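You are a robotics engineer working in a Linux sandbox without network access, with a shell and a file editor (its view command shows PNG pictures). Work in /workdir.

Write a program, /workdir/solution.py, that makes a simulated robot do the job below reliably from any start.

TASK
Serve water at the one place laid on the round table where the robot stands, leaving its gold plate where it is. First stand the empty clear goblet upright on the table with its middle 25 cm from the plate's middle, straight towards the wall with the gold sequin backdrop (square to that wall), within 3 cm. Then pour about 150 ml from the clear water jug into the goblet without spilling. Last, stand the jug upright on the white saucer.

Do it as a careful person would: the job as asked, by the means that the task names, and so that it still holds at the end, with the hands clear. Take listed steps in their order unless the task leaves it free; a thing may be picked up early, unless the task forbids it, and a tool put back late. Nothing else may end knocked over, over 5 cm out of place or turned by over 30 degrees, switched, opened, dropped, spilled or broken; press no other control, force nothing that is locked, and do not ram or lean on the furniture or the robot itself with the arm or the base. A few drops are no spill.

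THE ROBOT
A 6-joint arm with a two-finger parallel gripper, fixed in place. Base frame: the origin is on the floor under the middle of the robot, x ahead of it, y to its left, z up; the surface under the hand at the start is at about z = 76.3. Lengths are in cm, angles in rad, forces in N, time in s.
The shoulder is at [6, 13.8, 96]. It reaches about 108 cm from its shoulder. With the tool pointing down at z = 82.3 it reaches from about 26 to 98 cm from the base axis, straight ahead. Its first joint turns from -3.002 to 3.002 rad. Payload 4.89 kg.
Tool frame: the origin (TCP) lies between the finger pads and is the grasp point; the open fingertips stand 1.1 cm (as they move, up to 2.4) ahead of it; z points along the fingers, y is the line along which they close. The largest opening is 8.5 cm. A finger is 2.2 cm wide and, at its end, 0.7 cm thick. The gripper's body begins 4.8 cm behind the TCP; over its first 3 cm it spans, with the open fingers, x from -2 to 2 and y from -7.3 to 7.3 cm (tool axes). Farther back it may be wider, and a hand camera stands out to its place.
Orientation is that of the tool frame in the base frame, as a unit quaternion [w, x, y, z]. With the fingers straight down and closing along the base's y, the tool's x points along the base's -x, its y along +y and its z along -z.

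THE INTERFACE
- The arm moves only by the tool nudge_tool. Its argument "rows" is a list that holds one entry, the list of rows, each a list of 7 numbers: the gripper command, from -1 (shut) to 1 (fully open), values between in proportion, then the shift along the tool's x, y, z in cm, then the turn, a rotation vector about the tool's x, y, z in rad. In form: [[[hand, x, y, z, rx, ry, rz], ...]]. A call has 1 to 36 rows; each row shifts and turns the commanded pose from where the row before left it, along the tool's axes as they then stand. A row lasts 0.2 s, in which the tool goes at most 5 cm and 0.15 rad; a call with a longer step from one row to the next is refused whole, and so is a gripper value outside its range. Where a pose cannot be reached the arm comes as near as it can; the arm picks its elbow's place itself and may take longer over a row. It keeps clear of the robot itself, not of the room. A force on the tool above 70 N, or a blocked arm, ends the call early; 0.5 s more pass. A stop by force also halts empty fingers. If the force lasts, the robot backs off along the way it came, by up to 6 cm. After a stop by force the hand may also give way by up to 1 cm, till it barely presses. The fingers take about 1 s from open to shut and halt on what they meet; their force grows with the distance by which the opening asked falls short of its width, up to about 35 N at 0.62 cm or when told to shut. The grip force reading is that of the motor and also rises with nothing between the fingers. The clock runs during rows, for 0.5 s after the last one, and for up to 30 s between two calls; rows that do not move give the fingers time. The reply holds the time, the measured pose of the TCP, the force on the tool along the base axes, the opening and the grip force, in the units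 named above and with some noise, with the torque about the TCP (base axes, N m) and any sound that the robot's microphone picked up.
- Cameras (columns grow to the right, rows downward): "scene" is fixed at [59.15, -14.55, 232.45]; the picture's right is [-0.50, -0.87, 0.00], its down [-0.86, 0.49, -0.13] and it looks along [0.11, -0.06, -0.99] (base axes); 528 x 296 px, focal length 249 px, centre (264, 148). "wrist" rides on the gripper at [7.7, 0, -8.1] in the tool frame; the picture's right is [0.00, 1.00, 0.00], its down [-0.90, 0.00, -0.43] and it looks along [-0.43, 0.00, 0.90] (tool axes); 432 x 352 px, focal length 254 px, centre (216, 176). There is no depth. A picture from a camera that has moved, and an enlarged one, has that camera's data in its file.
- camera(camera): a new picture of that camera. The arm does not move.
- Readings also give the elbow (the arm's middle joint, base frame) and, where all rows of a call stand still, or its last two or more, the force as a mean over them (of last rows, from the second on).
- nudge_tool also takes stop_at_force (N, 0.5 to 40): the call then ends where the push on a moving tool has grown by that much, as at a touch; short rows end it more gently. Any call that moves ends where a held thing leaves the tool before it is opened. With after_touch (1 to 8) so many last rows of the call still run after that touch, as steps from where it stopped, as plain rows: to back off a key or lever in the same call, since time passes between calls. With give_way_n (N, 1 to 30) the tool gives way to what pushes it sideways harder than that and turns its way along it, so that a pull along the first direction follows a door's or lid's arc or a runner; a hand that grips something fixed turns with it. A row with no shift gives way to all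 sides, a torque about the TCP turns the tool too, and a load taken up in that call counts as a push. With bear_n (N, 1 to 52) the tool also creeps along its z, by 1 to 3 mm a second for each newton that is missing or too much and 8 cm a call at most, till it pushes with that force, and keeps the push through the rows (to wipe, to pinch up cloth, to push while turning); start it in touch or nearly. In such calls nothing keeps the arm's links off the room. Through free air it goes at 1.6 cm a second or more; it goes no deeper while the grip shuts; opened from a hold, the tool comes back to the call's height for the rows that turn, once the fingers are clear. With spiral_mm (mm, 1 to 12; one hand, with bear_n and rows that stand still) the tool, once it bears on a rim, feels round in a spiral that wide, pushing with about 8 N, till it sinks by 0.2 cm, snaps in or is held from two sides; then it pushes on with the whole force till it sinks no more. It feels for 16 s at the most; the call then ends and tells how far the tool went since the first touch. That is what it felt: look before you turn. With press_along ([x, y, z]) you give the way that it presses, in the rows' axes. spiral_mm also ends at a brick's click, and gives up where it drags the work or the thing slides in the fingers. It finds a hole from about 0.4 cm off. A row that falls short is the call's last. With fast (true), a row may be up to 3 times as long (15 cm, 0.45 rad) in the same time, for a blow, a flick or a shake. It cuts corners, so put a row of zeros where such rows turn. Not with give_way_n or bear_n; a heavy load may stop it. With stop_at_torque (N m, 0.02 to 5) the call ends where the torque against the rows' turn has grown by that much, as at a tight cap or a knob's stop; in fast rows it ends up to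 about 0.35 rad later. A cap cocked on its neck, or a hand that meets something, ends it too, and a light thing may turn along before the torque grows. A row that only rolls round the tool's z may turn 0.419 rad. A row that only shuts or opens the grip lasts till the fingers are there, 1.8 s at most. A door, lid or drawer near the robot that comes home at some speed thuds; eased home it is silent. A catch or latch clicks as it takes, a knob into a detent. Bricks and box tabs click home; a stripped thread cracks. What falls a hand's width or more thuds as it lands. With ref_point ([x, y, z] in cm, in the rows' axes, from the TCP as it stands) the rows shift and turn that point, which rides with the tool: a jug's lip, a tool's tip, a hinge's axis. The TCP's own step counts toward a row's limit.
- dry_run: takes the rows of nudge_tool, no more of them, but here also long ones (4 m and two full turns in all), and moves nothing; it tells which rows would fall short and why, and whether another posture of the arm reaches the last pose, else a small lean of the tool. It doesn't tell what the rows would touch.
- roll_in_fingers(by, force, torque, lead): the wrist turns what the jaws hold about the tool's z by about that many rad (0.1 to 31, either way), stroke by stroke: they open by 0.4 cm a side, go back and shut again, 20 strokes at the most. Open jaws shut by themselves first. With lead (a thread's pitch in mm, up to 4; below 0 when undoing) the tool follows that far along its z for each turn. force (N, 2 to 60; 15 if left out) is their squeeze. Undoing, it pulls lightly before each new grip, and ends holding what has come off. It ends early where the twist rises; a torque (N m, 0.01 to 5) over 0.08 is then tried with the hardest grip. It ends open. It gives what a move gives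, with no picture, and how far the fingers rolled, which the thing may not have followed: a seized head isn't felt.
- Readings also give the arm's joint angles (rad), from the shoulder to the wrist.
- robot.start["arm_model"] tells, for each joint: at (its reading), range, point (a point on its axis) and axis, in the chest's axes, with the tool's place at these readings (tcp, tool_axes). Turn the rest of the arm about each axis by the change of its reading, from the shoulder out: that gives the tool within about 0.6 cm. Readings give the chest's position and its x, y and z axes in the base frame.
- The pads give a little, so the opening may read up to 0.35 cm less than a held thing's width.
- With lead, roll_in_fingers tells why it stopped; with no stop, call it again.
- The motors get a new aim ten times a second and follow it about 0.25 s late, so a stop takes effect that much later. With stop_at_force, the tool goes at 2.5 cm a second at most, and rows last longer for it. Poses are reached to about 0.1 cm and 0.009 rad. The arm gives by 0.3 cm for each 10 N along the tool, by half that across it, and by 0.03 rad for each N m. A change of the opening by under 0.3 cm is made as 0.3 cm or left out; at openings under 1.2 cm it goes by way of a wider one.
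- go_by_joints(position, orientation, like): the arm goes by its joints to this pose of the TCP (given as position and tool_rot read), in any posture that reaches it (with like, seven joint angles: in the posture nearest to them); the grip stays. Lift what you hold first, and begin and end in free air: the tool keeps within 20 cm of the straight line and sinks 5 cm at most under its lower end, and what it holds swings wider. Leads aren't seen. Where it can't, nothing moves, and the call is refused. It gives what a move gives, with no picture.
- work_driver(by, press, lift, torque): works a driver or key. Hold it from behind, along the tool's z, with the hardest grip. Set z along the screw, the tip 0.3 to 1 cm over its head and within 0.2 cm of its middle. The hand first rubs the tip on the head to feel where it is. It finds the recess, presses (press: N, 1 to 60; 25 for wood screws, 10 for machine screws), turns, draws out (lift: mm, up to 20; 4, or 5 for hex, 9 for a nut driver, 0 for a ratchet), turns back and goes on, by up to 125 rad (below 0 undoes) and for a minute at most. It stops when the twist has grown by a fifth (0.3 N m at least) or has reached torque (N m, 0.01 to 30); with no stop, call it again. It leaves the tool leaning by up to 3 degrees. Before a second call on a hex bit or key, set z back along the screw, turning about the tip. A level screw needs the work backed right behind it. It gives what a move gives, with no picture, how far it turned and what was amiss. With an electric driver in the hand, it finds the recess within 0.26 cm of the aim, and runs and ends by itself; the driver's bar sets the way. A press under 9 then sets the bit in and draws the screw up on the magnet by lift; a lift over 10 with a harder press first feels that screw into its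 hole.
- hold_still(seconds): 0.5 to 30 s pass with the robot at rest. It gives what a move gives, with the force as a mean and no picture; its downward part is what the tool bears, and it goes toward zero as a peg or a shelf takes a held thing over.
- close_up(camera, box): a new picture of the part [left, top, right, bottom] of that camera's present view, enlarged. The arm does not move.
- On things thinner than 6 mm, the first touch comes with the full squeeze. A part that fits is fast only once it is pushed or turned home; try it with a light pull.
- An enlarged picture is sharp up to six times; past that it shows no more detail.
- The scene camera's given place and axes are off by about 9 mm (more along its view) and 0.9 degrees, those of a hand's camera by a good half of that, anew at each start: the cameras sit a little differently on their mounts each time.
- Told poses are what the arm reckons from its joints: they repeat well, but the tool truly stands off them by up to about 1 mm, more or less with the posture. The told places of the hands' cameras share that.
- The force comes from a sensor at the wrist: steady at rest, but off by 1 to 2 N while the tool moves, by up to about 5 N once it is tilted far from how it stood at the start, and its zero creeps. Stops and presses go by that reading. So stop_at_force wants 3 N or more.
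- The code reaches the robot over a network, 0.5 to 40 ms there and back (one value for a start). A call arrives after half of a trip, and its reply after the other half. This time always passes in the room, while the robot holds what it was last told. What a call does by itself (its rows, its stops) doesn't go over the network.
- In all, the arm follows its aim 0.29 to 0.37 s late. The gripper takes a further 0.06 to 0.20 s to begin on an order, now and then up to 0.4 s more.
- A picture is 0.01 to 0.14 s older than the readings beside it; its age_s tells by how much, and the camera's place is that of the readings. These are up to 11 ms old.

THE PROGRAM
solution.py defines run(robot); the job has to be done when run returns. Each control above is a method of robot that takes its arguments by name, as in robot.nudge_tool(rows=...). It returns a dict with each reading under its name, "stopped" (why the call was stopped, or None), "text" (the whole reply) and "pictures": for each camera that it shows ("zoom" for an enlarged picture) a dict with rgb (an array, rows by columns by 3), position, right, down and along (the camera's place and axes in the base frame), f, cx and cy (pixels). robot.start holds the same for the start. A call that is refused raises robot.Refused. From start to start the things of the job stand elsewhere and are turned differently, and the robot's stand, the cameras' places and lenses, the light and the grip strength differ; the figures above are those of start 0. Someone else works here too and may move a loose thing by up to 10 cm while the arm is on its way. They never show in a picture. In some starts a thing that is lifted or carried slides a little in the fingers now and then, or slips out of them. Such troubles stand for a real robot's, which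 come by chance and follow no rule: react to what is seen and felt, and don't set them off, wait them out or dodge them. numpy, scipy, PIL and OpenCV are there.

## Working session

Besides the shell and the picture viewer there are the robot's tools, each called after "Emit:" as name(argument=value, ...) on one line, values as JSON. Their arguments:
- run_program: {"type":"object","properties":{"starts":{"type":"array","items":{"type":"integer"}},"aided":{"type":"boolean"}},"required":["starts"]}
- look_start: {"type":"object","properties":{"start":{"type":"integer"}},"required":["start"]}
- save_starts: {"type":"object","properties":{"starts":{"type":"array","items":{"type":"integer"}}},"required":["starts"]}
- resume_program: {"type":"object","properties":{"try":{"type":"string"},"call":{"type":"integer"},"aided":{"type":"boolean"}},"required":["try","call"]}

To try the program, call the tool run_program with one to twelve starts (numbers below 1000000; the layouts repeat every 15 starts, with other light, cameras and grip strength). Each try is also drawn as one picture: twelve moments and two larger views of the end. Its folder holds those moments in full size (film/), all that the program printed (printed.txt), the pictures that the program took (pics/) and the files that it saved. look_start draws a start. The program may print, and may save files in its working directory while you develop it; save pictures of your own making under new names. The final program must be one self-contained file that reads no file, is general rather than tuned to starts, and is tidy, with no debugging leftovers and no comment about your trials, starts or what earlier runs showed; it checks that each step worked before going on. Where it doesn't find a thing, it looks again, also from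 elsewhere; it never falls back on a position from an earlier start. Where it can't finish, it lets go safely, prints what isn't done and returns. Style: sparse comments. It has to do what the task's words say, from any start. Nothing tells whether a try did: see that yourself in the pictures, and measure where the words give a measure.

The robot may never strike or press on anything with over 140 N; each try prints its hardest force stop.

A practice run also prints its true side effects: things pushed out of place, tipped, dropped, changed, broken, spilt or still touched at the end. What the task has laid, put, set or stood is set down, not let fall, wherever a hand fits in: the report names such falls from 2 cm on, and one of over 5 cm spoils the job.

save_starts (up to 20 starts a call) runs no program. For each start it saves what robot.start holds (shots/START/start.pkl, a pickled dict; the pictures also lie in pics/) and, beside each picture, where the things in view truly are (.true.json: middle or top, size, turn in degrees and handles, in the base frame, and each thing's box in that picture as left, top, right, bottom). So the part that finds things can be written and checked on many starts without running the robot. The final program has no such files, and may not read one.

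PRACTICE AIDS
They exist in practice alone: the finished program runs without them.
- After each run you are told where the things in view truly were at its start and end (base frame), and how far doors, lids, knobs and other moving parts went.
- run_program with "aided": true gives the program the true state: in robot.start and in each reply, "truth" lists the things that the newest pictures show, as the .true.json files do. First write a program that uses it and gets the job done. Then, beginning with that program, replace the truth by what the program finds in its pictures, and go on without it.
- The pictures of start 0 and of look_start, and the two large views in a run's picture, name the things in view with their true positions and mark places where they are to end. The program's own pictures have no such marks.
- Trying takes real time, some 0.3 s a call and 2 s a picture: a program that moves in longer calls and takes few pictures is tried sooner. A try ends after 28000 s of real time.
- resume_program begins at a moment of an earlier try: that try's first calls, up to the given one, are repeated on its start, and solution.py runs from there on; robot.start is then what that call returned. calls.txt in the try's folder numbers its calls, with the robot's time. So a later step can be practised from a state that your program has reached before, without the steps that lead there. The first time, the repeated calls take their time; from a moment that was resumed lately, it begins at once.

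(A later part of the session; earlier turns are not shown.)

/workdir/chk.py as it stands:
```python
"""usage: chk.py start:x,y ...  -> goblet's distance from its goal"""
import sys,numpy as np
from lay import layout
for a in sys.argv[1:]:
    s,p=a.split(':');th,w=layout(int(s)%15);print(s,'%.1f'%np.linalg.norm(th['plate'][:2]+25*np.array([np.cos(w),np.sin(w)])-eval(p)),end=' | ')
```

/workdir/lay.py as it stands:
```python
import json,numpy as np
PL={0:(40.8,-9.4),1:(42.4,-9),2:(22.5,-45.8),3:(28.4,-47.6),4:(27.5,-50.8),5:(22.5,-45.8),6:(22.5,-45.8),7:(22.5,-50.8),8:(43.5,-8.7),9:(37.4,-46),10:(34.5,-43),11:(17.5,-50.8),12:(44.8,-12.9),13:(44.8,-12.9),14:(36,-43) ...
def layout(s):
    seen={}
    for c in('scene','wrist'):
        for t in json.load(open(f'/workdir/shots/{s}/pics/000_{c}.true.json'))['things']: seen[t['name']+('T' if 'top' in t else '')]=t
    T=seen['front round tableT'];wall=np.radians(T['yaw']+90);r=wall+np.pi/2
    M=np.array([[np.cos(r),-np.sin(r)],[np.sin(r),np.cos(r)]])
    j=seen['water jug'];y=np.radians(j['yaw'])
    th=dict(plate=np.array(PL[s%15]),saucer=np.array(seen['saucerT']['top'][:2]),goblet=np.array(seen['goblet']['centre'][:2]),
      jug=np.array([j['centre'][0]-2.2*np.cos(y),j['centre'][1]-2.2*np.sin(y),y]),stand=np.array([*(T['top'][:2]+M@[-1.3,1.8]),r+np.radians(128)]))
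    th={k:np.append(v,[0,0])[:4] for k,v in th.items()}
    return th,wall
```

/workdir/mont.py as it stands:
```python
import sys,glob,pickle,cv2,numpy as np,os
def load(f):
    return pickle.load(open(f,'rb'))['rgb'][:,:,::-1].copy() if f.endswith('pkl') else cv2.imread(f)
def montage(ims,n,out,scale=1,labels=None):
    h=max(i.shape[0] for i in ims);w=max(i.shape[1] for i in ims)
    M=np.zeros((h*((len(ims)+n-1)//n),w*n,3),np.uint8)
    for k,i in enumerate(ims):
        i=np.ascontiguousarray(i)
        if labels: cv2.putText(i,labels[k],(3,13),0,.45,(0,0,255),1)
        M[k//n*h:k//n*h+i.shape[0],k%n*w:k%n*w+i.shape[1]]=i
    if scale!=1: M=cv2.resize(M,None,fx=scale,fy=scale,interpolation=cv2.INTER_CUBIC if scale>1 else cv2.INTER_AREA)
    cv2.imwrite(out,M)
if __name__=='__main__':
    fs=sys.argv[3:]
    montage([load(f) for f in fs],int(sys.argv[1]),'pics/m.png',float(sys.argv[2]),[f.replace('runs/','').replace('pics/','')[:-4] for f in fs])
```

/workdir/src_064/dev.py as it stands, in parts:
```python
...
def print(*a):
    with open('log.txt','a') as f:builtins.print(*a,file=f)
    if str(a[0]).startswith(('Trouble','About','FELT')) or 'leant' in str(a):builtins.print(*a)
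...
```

View /workdir/pics/m_end.png

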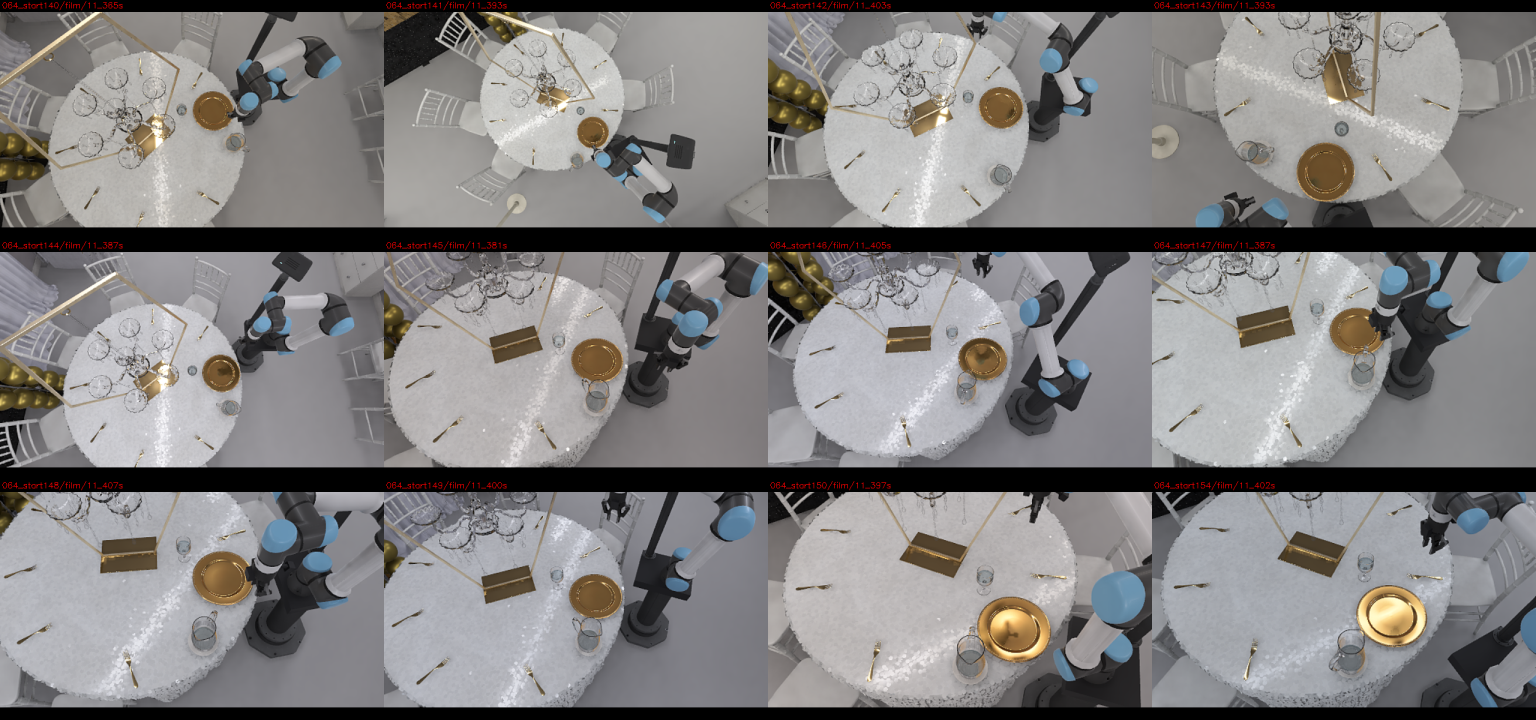

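View /workdir/pics/m.png

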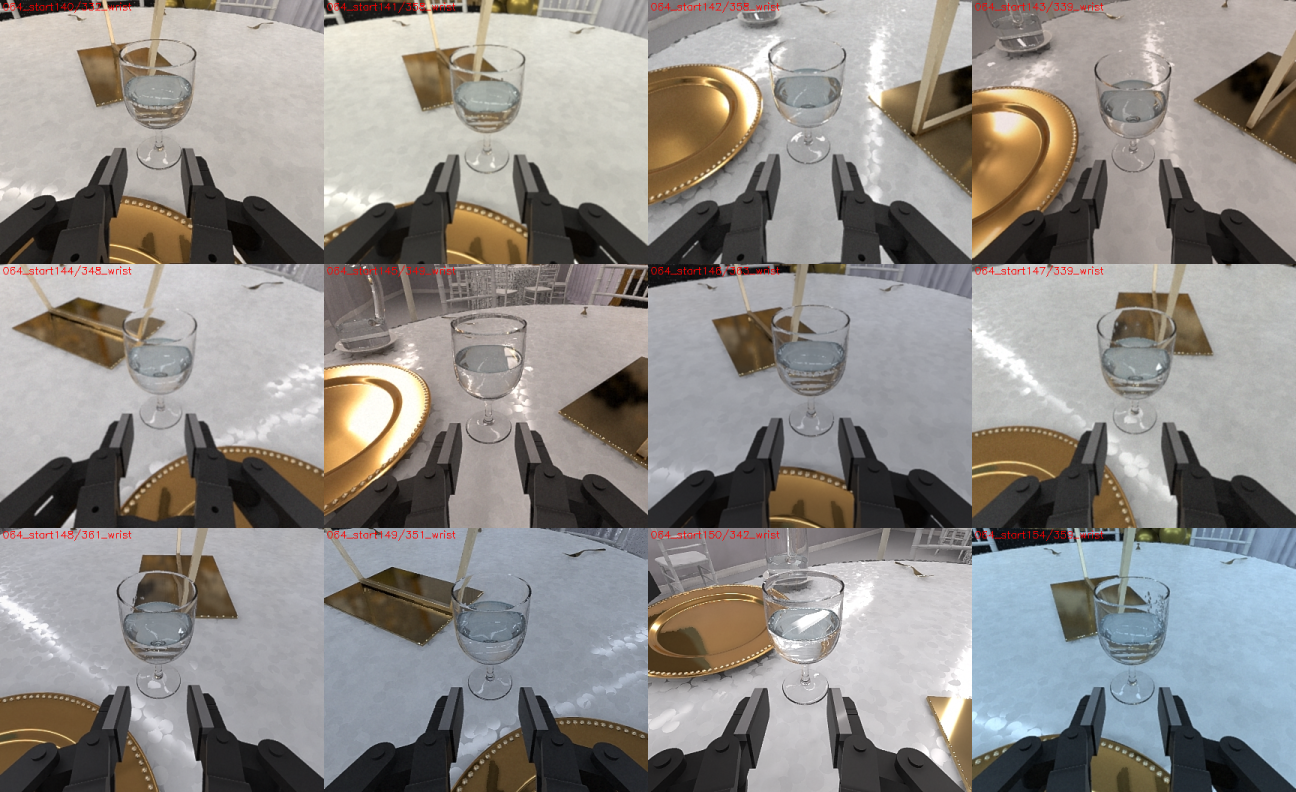

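Emit:
run_program(starts=[151,152,153,156,158,159,163,165,166,167,168,169])

```text
start 151: the program ran to its end; ended at 392 s after 324 calls; force stops 0; side effects: none; picture: runs/065_start151/film.png
truly, at the start (base frame, cm): goblet middle [77.8, -17.0, 83.7], turned -135.0 degrees; front round table top [95.5, -38.9, 76.3], turned -135.0 degrees; water jug middle [81.2, 15.3, 86.8], turned 38.0 degrees; saucer top [58.0, 12.7, 76.9], turned -135.0 degrees
truly, at the end (base frame, cm): goblet middle [60.8, -26.7, 83.7], turned -128.0 degrees; front round table top [95.5, -38.9, 76.3], turned -135.0 degrees; water jug middle [60.3, 13.7, 88.1], turned 21.0 degrees
truly, parts that move: flat-topped stand chandelier turns from -35 (shut) to 35 (open) degrees: 0 at the start, 0 to 0 on the way, 0 at the end
About 141 ml served.

start 152: the program ran to its end; ended at 402 s after 316 calls; force stops 0; side effects: none; picture: runs/065_start152/film.png
truly, at the start (base frame, cm): goblet middle [43.0, -72.0, 83.7], turned 180.0 degrees; front round table top [40.0, -100.0, 76.3], turned 180.0 degrees; water jug middle [51.4, -51.9, 86.8], turned 178.0 degrees; saucer top [60.1, -34.1, 76.9], turned -2.0 degrees
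truly, at the end (base frame, cm): goblet middle [22.5, -71.0, 83.7], turned 157.0 degrees; front round table top [40.0, -100.0, 76.3], turned 180.0 degrees; water jug middle [58.2, -33.0, 88.1], turned 151.0 degrees
truly, parts that move: flat-topped stand chandelier turns from -35 (shut) to 35 (open) degrees: 0 at the start, 0 to 0 on the way, 0 at the end
About 139 ml served.

start 153: the program ran to its end; ended at 421 s after 326 calls; force stops 0; side effects: none; picture: runs/065_start153/film.png
truly, at the start (base frame, cm): goblet middle [48.0, -77.0, 83.7], turned 180.0 degrees; front round table top [45.0, -105.0, 76.3], turned 180.0 degrees; water jug middle [63.9, -58.0, 86.8], turned -171.0 degrees; saucer top [64.0, -40.7, 76.9], turned -88.0 degrees
truly, at the end (base frame, cm): goblet middle [28.8, -72.6, 83.7], turned 180.0 degrees; front round table top [45.0, -105.0, 76.3], turned 180.0 degrees; water jug middle [61.9, -41.2, 88.0], turned -165.0 degrees
truly, parts that move: flat-topped stand chandelier turns from -35 (shut) to 35 (open) degrees: 0 at the start, 0 to 0 on the way, 0 at the end
About 145 ml served.

start 156: the program ran to its end; ended at 480 s after 361 calls; force stops 0; side effects: none; picture: runs/065_start156/film.png
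truly, at the start (base frame, cm): goblet middle [43.0, -72.0, 83.7], turned 180.0 degrees; front round table top [40.0, -100.0, 76.3], turned 180.0 degrees; water jug middle [69.5, -47.6, 86.8], turned 7.0 degrees; saucer top [50.4, -31.5, 76.9], turned -94.0 degrees
truly, at the end (base frame, cm): goblet middle [22.9, -70.7, 83.7], turned 173.0 degrees; front round table top [40.0, -100.0, 76.3], turned 180.0 degrees; water jug middle [52.3, -30.3, 88.1], turned 22.0 degrees
truly, parts that move: flat-topped stand chandelier turns from -35 (shut) to 35 (open) degrees: 0 at the start, 0 to 0 on the way, 0 at the end
Trouble: there is no free way for the jug
About 158 ml served.

start 158: the program ran to its end; ended at 401 s after 297 calls; force stops 0; side effects: none; picture: runs/065_start158/film.png
truly, at the start (base frame, cm): goblet middle [77.8, -17.0, 83.7], turned -135.0 degrees; front round table top [95.5, -38.9, 76.3], turned -135.0 degrees; water jug middle [81.6, 3.3, 86.8], turned -45.0 degrees; saucer top [67.5, 21.6, 76.9], turned -128.0 degrees; fork middle [33.0, -39.7, 77.1], turned 12.0 degrees
truly, at the end (base frame, cm): goblet middle [61.5, -26.3, 83.7], turned -135.0 degrees; front round table top [95.5, -38.9, 76.3], turned -135.0 degrees; water jug middle [66.7, 19.2, 88.1], turned -106.0 degrees; fork middle [33.0, -39.7, 77.1], turned 12.0 degrees
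truly, parts that move: flat-topped stand chandelier turns from -35 (shut) to 35 (open) degrees: 0 at the start, 0 to 0 on the way, 0 at the end
About 166 ml served.

start 159: the program ran to its end; ended at 371 s after 306 calls; force stops 0; side effects: none; picture: runs/065_start159/film.png
truly, at the start (base frame, cm): goblet middle [48.0, -77.0, 83.7], turned 180.0 degrees; front round table top [45.0, -105.0, 76.3], turned 180.0 degrees; water jug middle [65.0, -65.4, 86.8], turned -90.0 degrees; saucer top [66.6, -42.4, 76.9], turned -127.0 degrees
truly, at the end (base frame, cm): goblet middle [38.3, -71.7, 83.7], turned -176.0 degrees; front round table top [45.0, -105.0, 76.3], turned 180.0 degrees; water jug middle [65.6, -44.4, 88.1], turned -113.0 degrees
truly, parts that move: flat-topped stand chandelier turns from -35 (shut) to 35 (open) degrees: 0 at the start, 0 to 0 on the way, 0 at the end
About 152 ml served.

start 163: the program ran to its end; ended at 423 s after 333 calls; force stops 0; side effects: none; picture: runs/065_start163/film.png
truly, at the start (base frame, cm): goblet middle [77.8, -17.0, 83.7], turned -135.0 degrees; front round table top [95.5, -38.9, 76.3], turned -135.0 degrees; water jug middle [81.6, 3.3, 86.8], turned -45.0 degrees; saucer top [62.7, 19.5, 76.9], turned -58.0 degrees
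truly, at the end (base frame, cm): goblet middle [62.8, -30.4, 83.7], turned -135.0 degrees; front round table top [95.5, -38.9, 76.3], turned -135.0 degrees; water jug middle [61.1, 18.0, 88.1], turned -134.0 degrees
truly, parts that move: flat-topped stand chandelier turns from -35 (shut) to 35 (open) degrees: 0 at the start, 0 to 0 on the way, 0 at the end
About 153 ml served.

start 165: the program ran to its end; ended at 394 s after 300 calls; force stops 0; side effects: none; picture: runs/065_start165/film.png
truly, at the start (base frame, cm): goblet middle [74.2, -20.5, 83.7], turned -135.0 degrees; front round table top [91.9, -42.4, 76.3], turned -135.0 degrees; water jug middle [78.1, -0.3, 86.8], turned -45.0 degrees; saucer top [54.9, 13.9, 76.9], turned 41.0 degrees; saucer middle [54.9, 13.9, 77.3], turned 41.0 degrees
truly, at the end (base frame, cm): goblet middle [58.9, -26.6, 83.7], turned -134.0 degrees; front round table top [91.9, -42.4, 76.3], turned -135.0 degrees; water jug middle [55.2, 11.3, 88.1], turned -81.0 degrees; saucer middle [54.8, 13.9, 77.3], turned 40.0 degrees
truly, parts that move: flat-topped stand chandelier turns from -35 (shut) to 35 (open) degrees: 0 at the start, 0 to 0 on the way, 0 at the end
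About 146 ml served.

start 166: the program ran to its end; ended at 412 s after 314 calls; force stops 0; side effects: none; picture: runs/065_start166/film.png
truly, at the start (base frame, cm): goblet middle [77.8, -17.0, 83.7], turned -135.0 degrees; front round table top [95.5, -38.9, 76.3], turned -135.0 degrees; water jug middle [81.2, 15.3, 86.8], turned 38.0 degrees; saucer top [58.0, 12.7, 76.9], turned -135.0 degrees
truly, at the end (base frame, cm): goblet middle [60.3, -26.6, 83.7], turned -139.0 degrees; front round table top [95.5, -38.9, 76.3], turned -135.0 degrees; water jug middle [58.7, 15.0, 88.1], turned 73.0 degrees
truly, parts that move: flat-topped stand chandelier turns from -35 (shut) to 35 (open) degrees: 0 at the start, 0 to 0 on the way, 0 at the end
Trouble: the jug is not to be seen in its place
About 143 ml served.

start 167: the program ran to its end; ended at 408 s after 321 calls; force stops 0; side effects: none; picture: runs/065_start167/film.png
truly, at the start (base frame, cm): goblet middle [43.0, -72.0, 83.7], turned 180.0 degrees; front round table top [40.0, -100.0, 76.3], turned 180.0 degrees; water jug middle [51.4, -51.9, 86.8], turned 178.0 degrees; saucer top [60.1, -34.1, 76.9], turned -2.0 degrees
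truly, at the end (base frame, cm): goblet middle [22.4, -71.2, 83.7], turned 153.0 degrees; front round table top [40.0, -100.0, 76.3], turned 180.0 degrees; water jug middle [59.2, -31.8, 88.1], turned 112.0 degrees
truly, parts that move: flat-topped stand chandelier turns from -35 (shut) to 35 (open) degrees: 0 at the start, 0 to 0 on the way, 0 at the end
About 146 ml served.

start 168: the program ran to its end; ended at 405 s after 322 calls; force stops 0; side effects: none; picture: runs/065_start168/film.png
truly, at the start (base frame, cm): goblet middle [48.0, -77.0, 83.7], turned 180.0 degrees; front round table top [45.0, -105.0, 76.3], turned 180.0 degrees; water jug middle [63.9, -58.0, 86.8], turned -171.0 degrees; saucer top [64.0, -40.7, 76.9], turned -88.0 degrees; charger plate middle [28.4, -47.6, 77.2], turned 180.0 degrees
truly, at the end (base frame, cm): goblet middle [28.7, -72.7, 83.7], turned -178.0 degrees; front round table top [45.0, -105.0, 76.3], turned 180.0 degrees; water jug middle [61.3, -41.1, 88.2], turned -167.0 degrees; charger plate middle [28.4, -47.6, 77.2], turned 180.0 degrees
truly, parts that move: flat-topped stand chandelier turns from -35 (shut) to 35 (open) degrees: 0 at the start, 0 to 0 on the way, 0 at the end
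About 148 ml served.

start 169: the program ran to its end; ended at 408 s after 333 calls; force stops 0; side effects: none; picture: runs/065_start169/film.png
truly, at the start (base frame, cm): goblet middle [48.0, -77.0, 83.7], turned 180.0 degrees; water jug middle [76.1, -56.3, 86.8], turned 3.0 degrees; saucer top [55.8, -39.9, 76.9], turned 71.0 degrees
truly, at the end (base frame, cm): goblet middle [27.8, -75.9, 83.7], turned -179.0 degrees; water jug middle [58.0, -39.1, 88.1], turned 21.0 degrees; saucer top [55.7, -40.0, 76.9], turned 71.0 degrees
truly, parts that move: flat-topped stand chandelier turns from -35 (shut) to 35 (open) degrees: 0 at the start, 0 to 0 on the way, 0 at the end
About 156 ml served.
```

```bash
cd /workdir && md5sum solution.py && python3 chk.py 151:60.8,-26.7 152:22.5,-71.0 153:28.8,-72.6 156:22.9,-70.7 158:61.5,-26.3 159:38.3,-71.7 163:62.8,-30.4 165:58.9,-26.6 166:60.3,-26.6 167:22.4,-71.2 168:28.7,-72.7 169:27.8,-75.9
python3 - <<'E'
import numpy as np
R={151:(60.3,13.7,21,58,12.7),152:(58.2,-33,151,60.1,-34.1),153:(61.9,-41.2,-165,64,-40.7),156:(52.3,-30.3,22,50.4,-31.5),158:(66.7,19.2,-106,67.5,21.6),159:(65.6,-44.4,-113,66.6,-42.4),163:(61.1,18,-134,62.7,19.5),165:(55.2,11.3,-81,54.8,13.9),166:(58.7,15,73,58,12.7),167:(59.2,-31.8,112,60.1,-34.1),168:(61.3,-41.1,-167,64,-40.7),169:(58,-39.1,21,55.7,-40)}
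print({k:round(float(np.hypot(x-2.2*np.cos(np.radians(a))-u,y-2.2*np.sin(np.radians(a))-v)),1) for k,(x,y,a,u,v) in R.items()})
E
python3 mont.py 4 0.6 $(for d in runs/065_*; do ls $d/film/*.png | tail -1; done); cp pics/m.png pics/m_end.png
python3 mont.py 4 0.75 $(for d in runs/065_*; do ls $d/pics/*wrist.png | tail -1; done); grep -n "#" solution.py | grep -v -- "-----"
```

```text
587457a4c00448286c2824df2f55eea1  solution.py
151 0.7 | 152 0.2 | 153 0.4 | 156 0.4 | 158 0.3 | 159 1.1 | 163 0.4 | 165 0.6 | 166 0.2 | 167 0.4 | 168 0.3 | 169 0.3 | {151: 0.3, 152: 0.0, 153: 0.1, 156: 0.4, 158: 0.3, 159: 0.1, 163: 0.1, 165: 0.4, 166: 0.2, 167: 0.3, 168: 0.6, 169: 0.3}
200:# Each in its own frame, with the origin under its middle. The jug's x points to its handle.
637:        # A straight wrist leaves the posture open, so those stretches are crossed by the joints.
863:    def seen_pose(x):  # the last unknown takes up an error in the camera's distance
926:LONE_SUPPORT = {**SURE_SUPPORT, "goblet": 0.56, "jug": 0.82}  # for one view that shows a thing in a new place
1112:        shares = weights + 6  # unlikely guesses die out slowly, so that later readings can revive them
1141:CLOSE_LOOKS = {"plate": (2, 48), "saucer": (2, 30), "goblet": (9, 28), "jug": (19, 28)}  # height, distance
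1156:    # ---- looking
1294:    # ---- handling
1506:    # ---- the steps
```

View /workdir/pics/m_end.png

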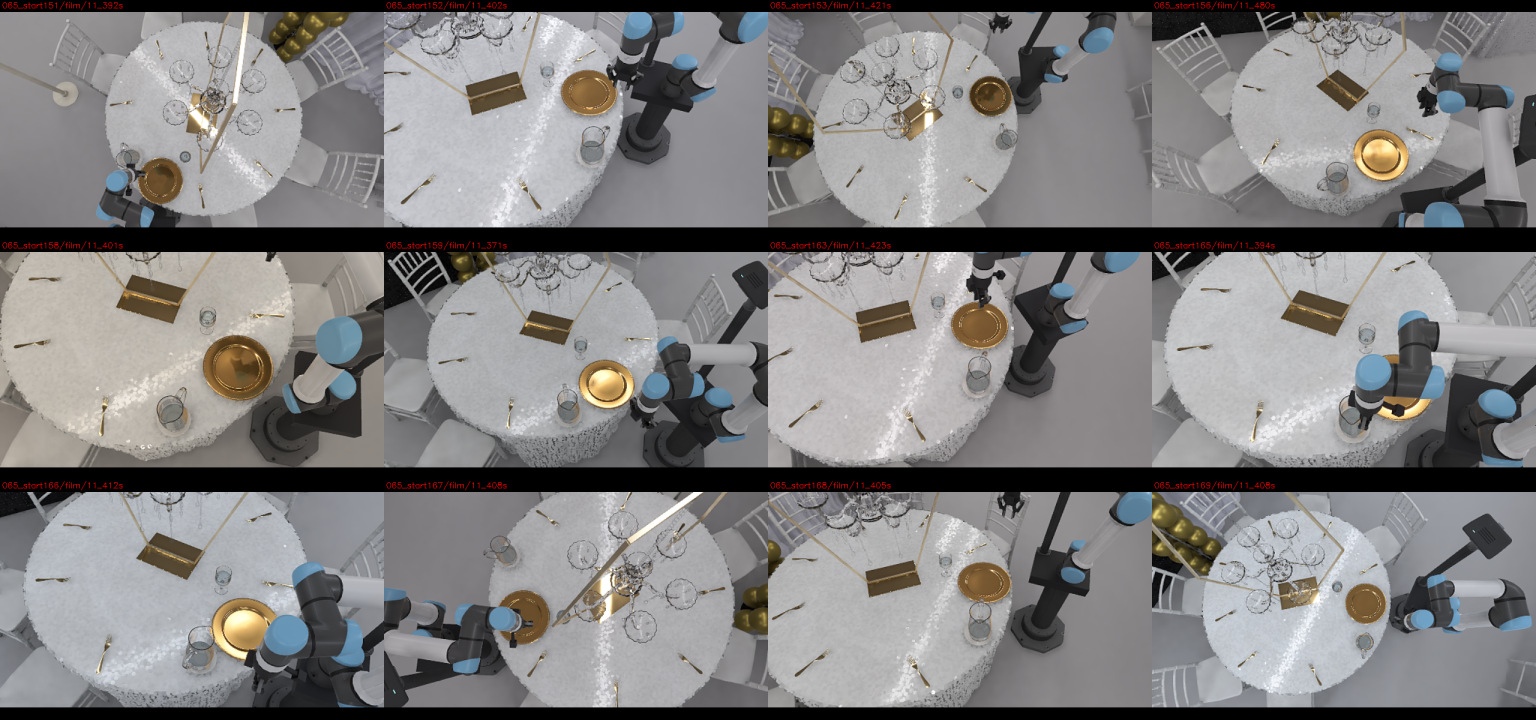

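View /workdir/pics/m.png

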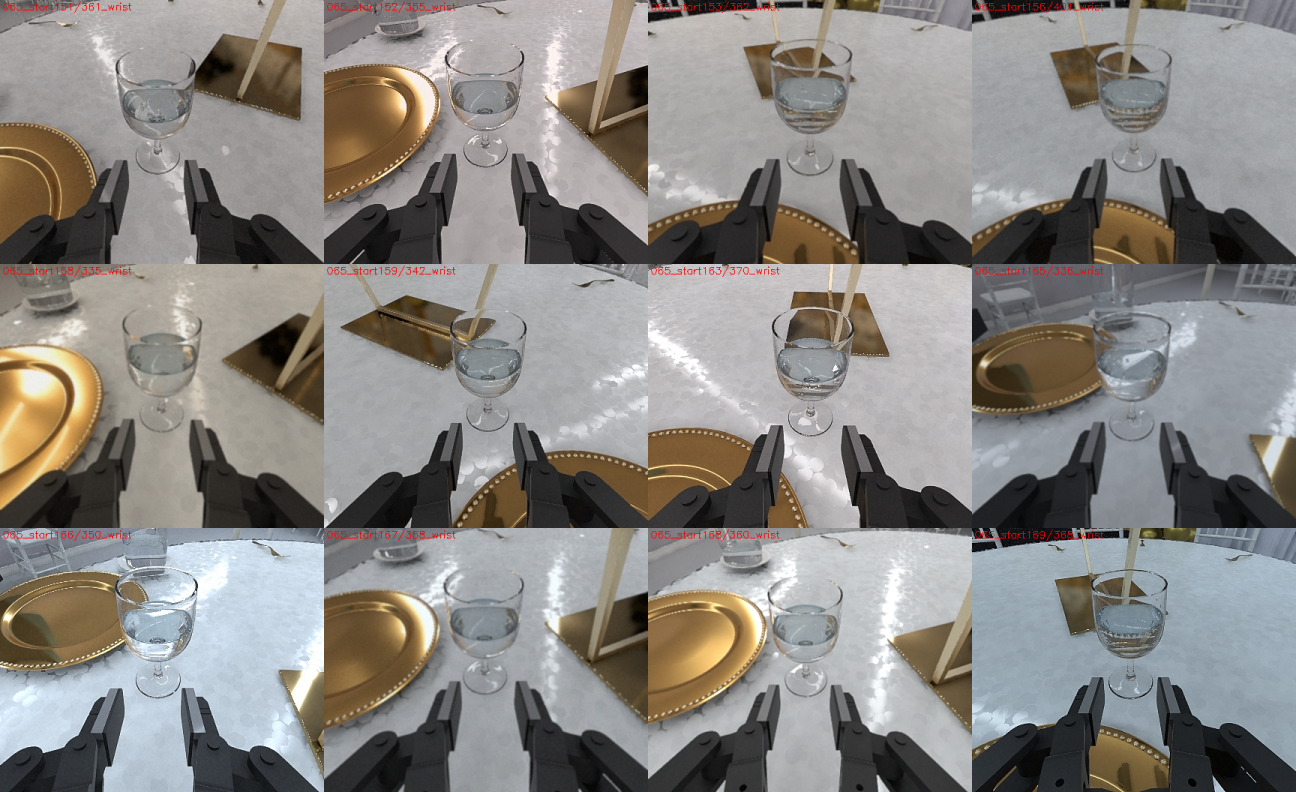

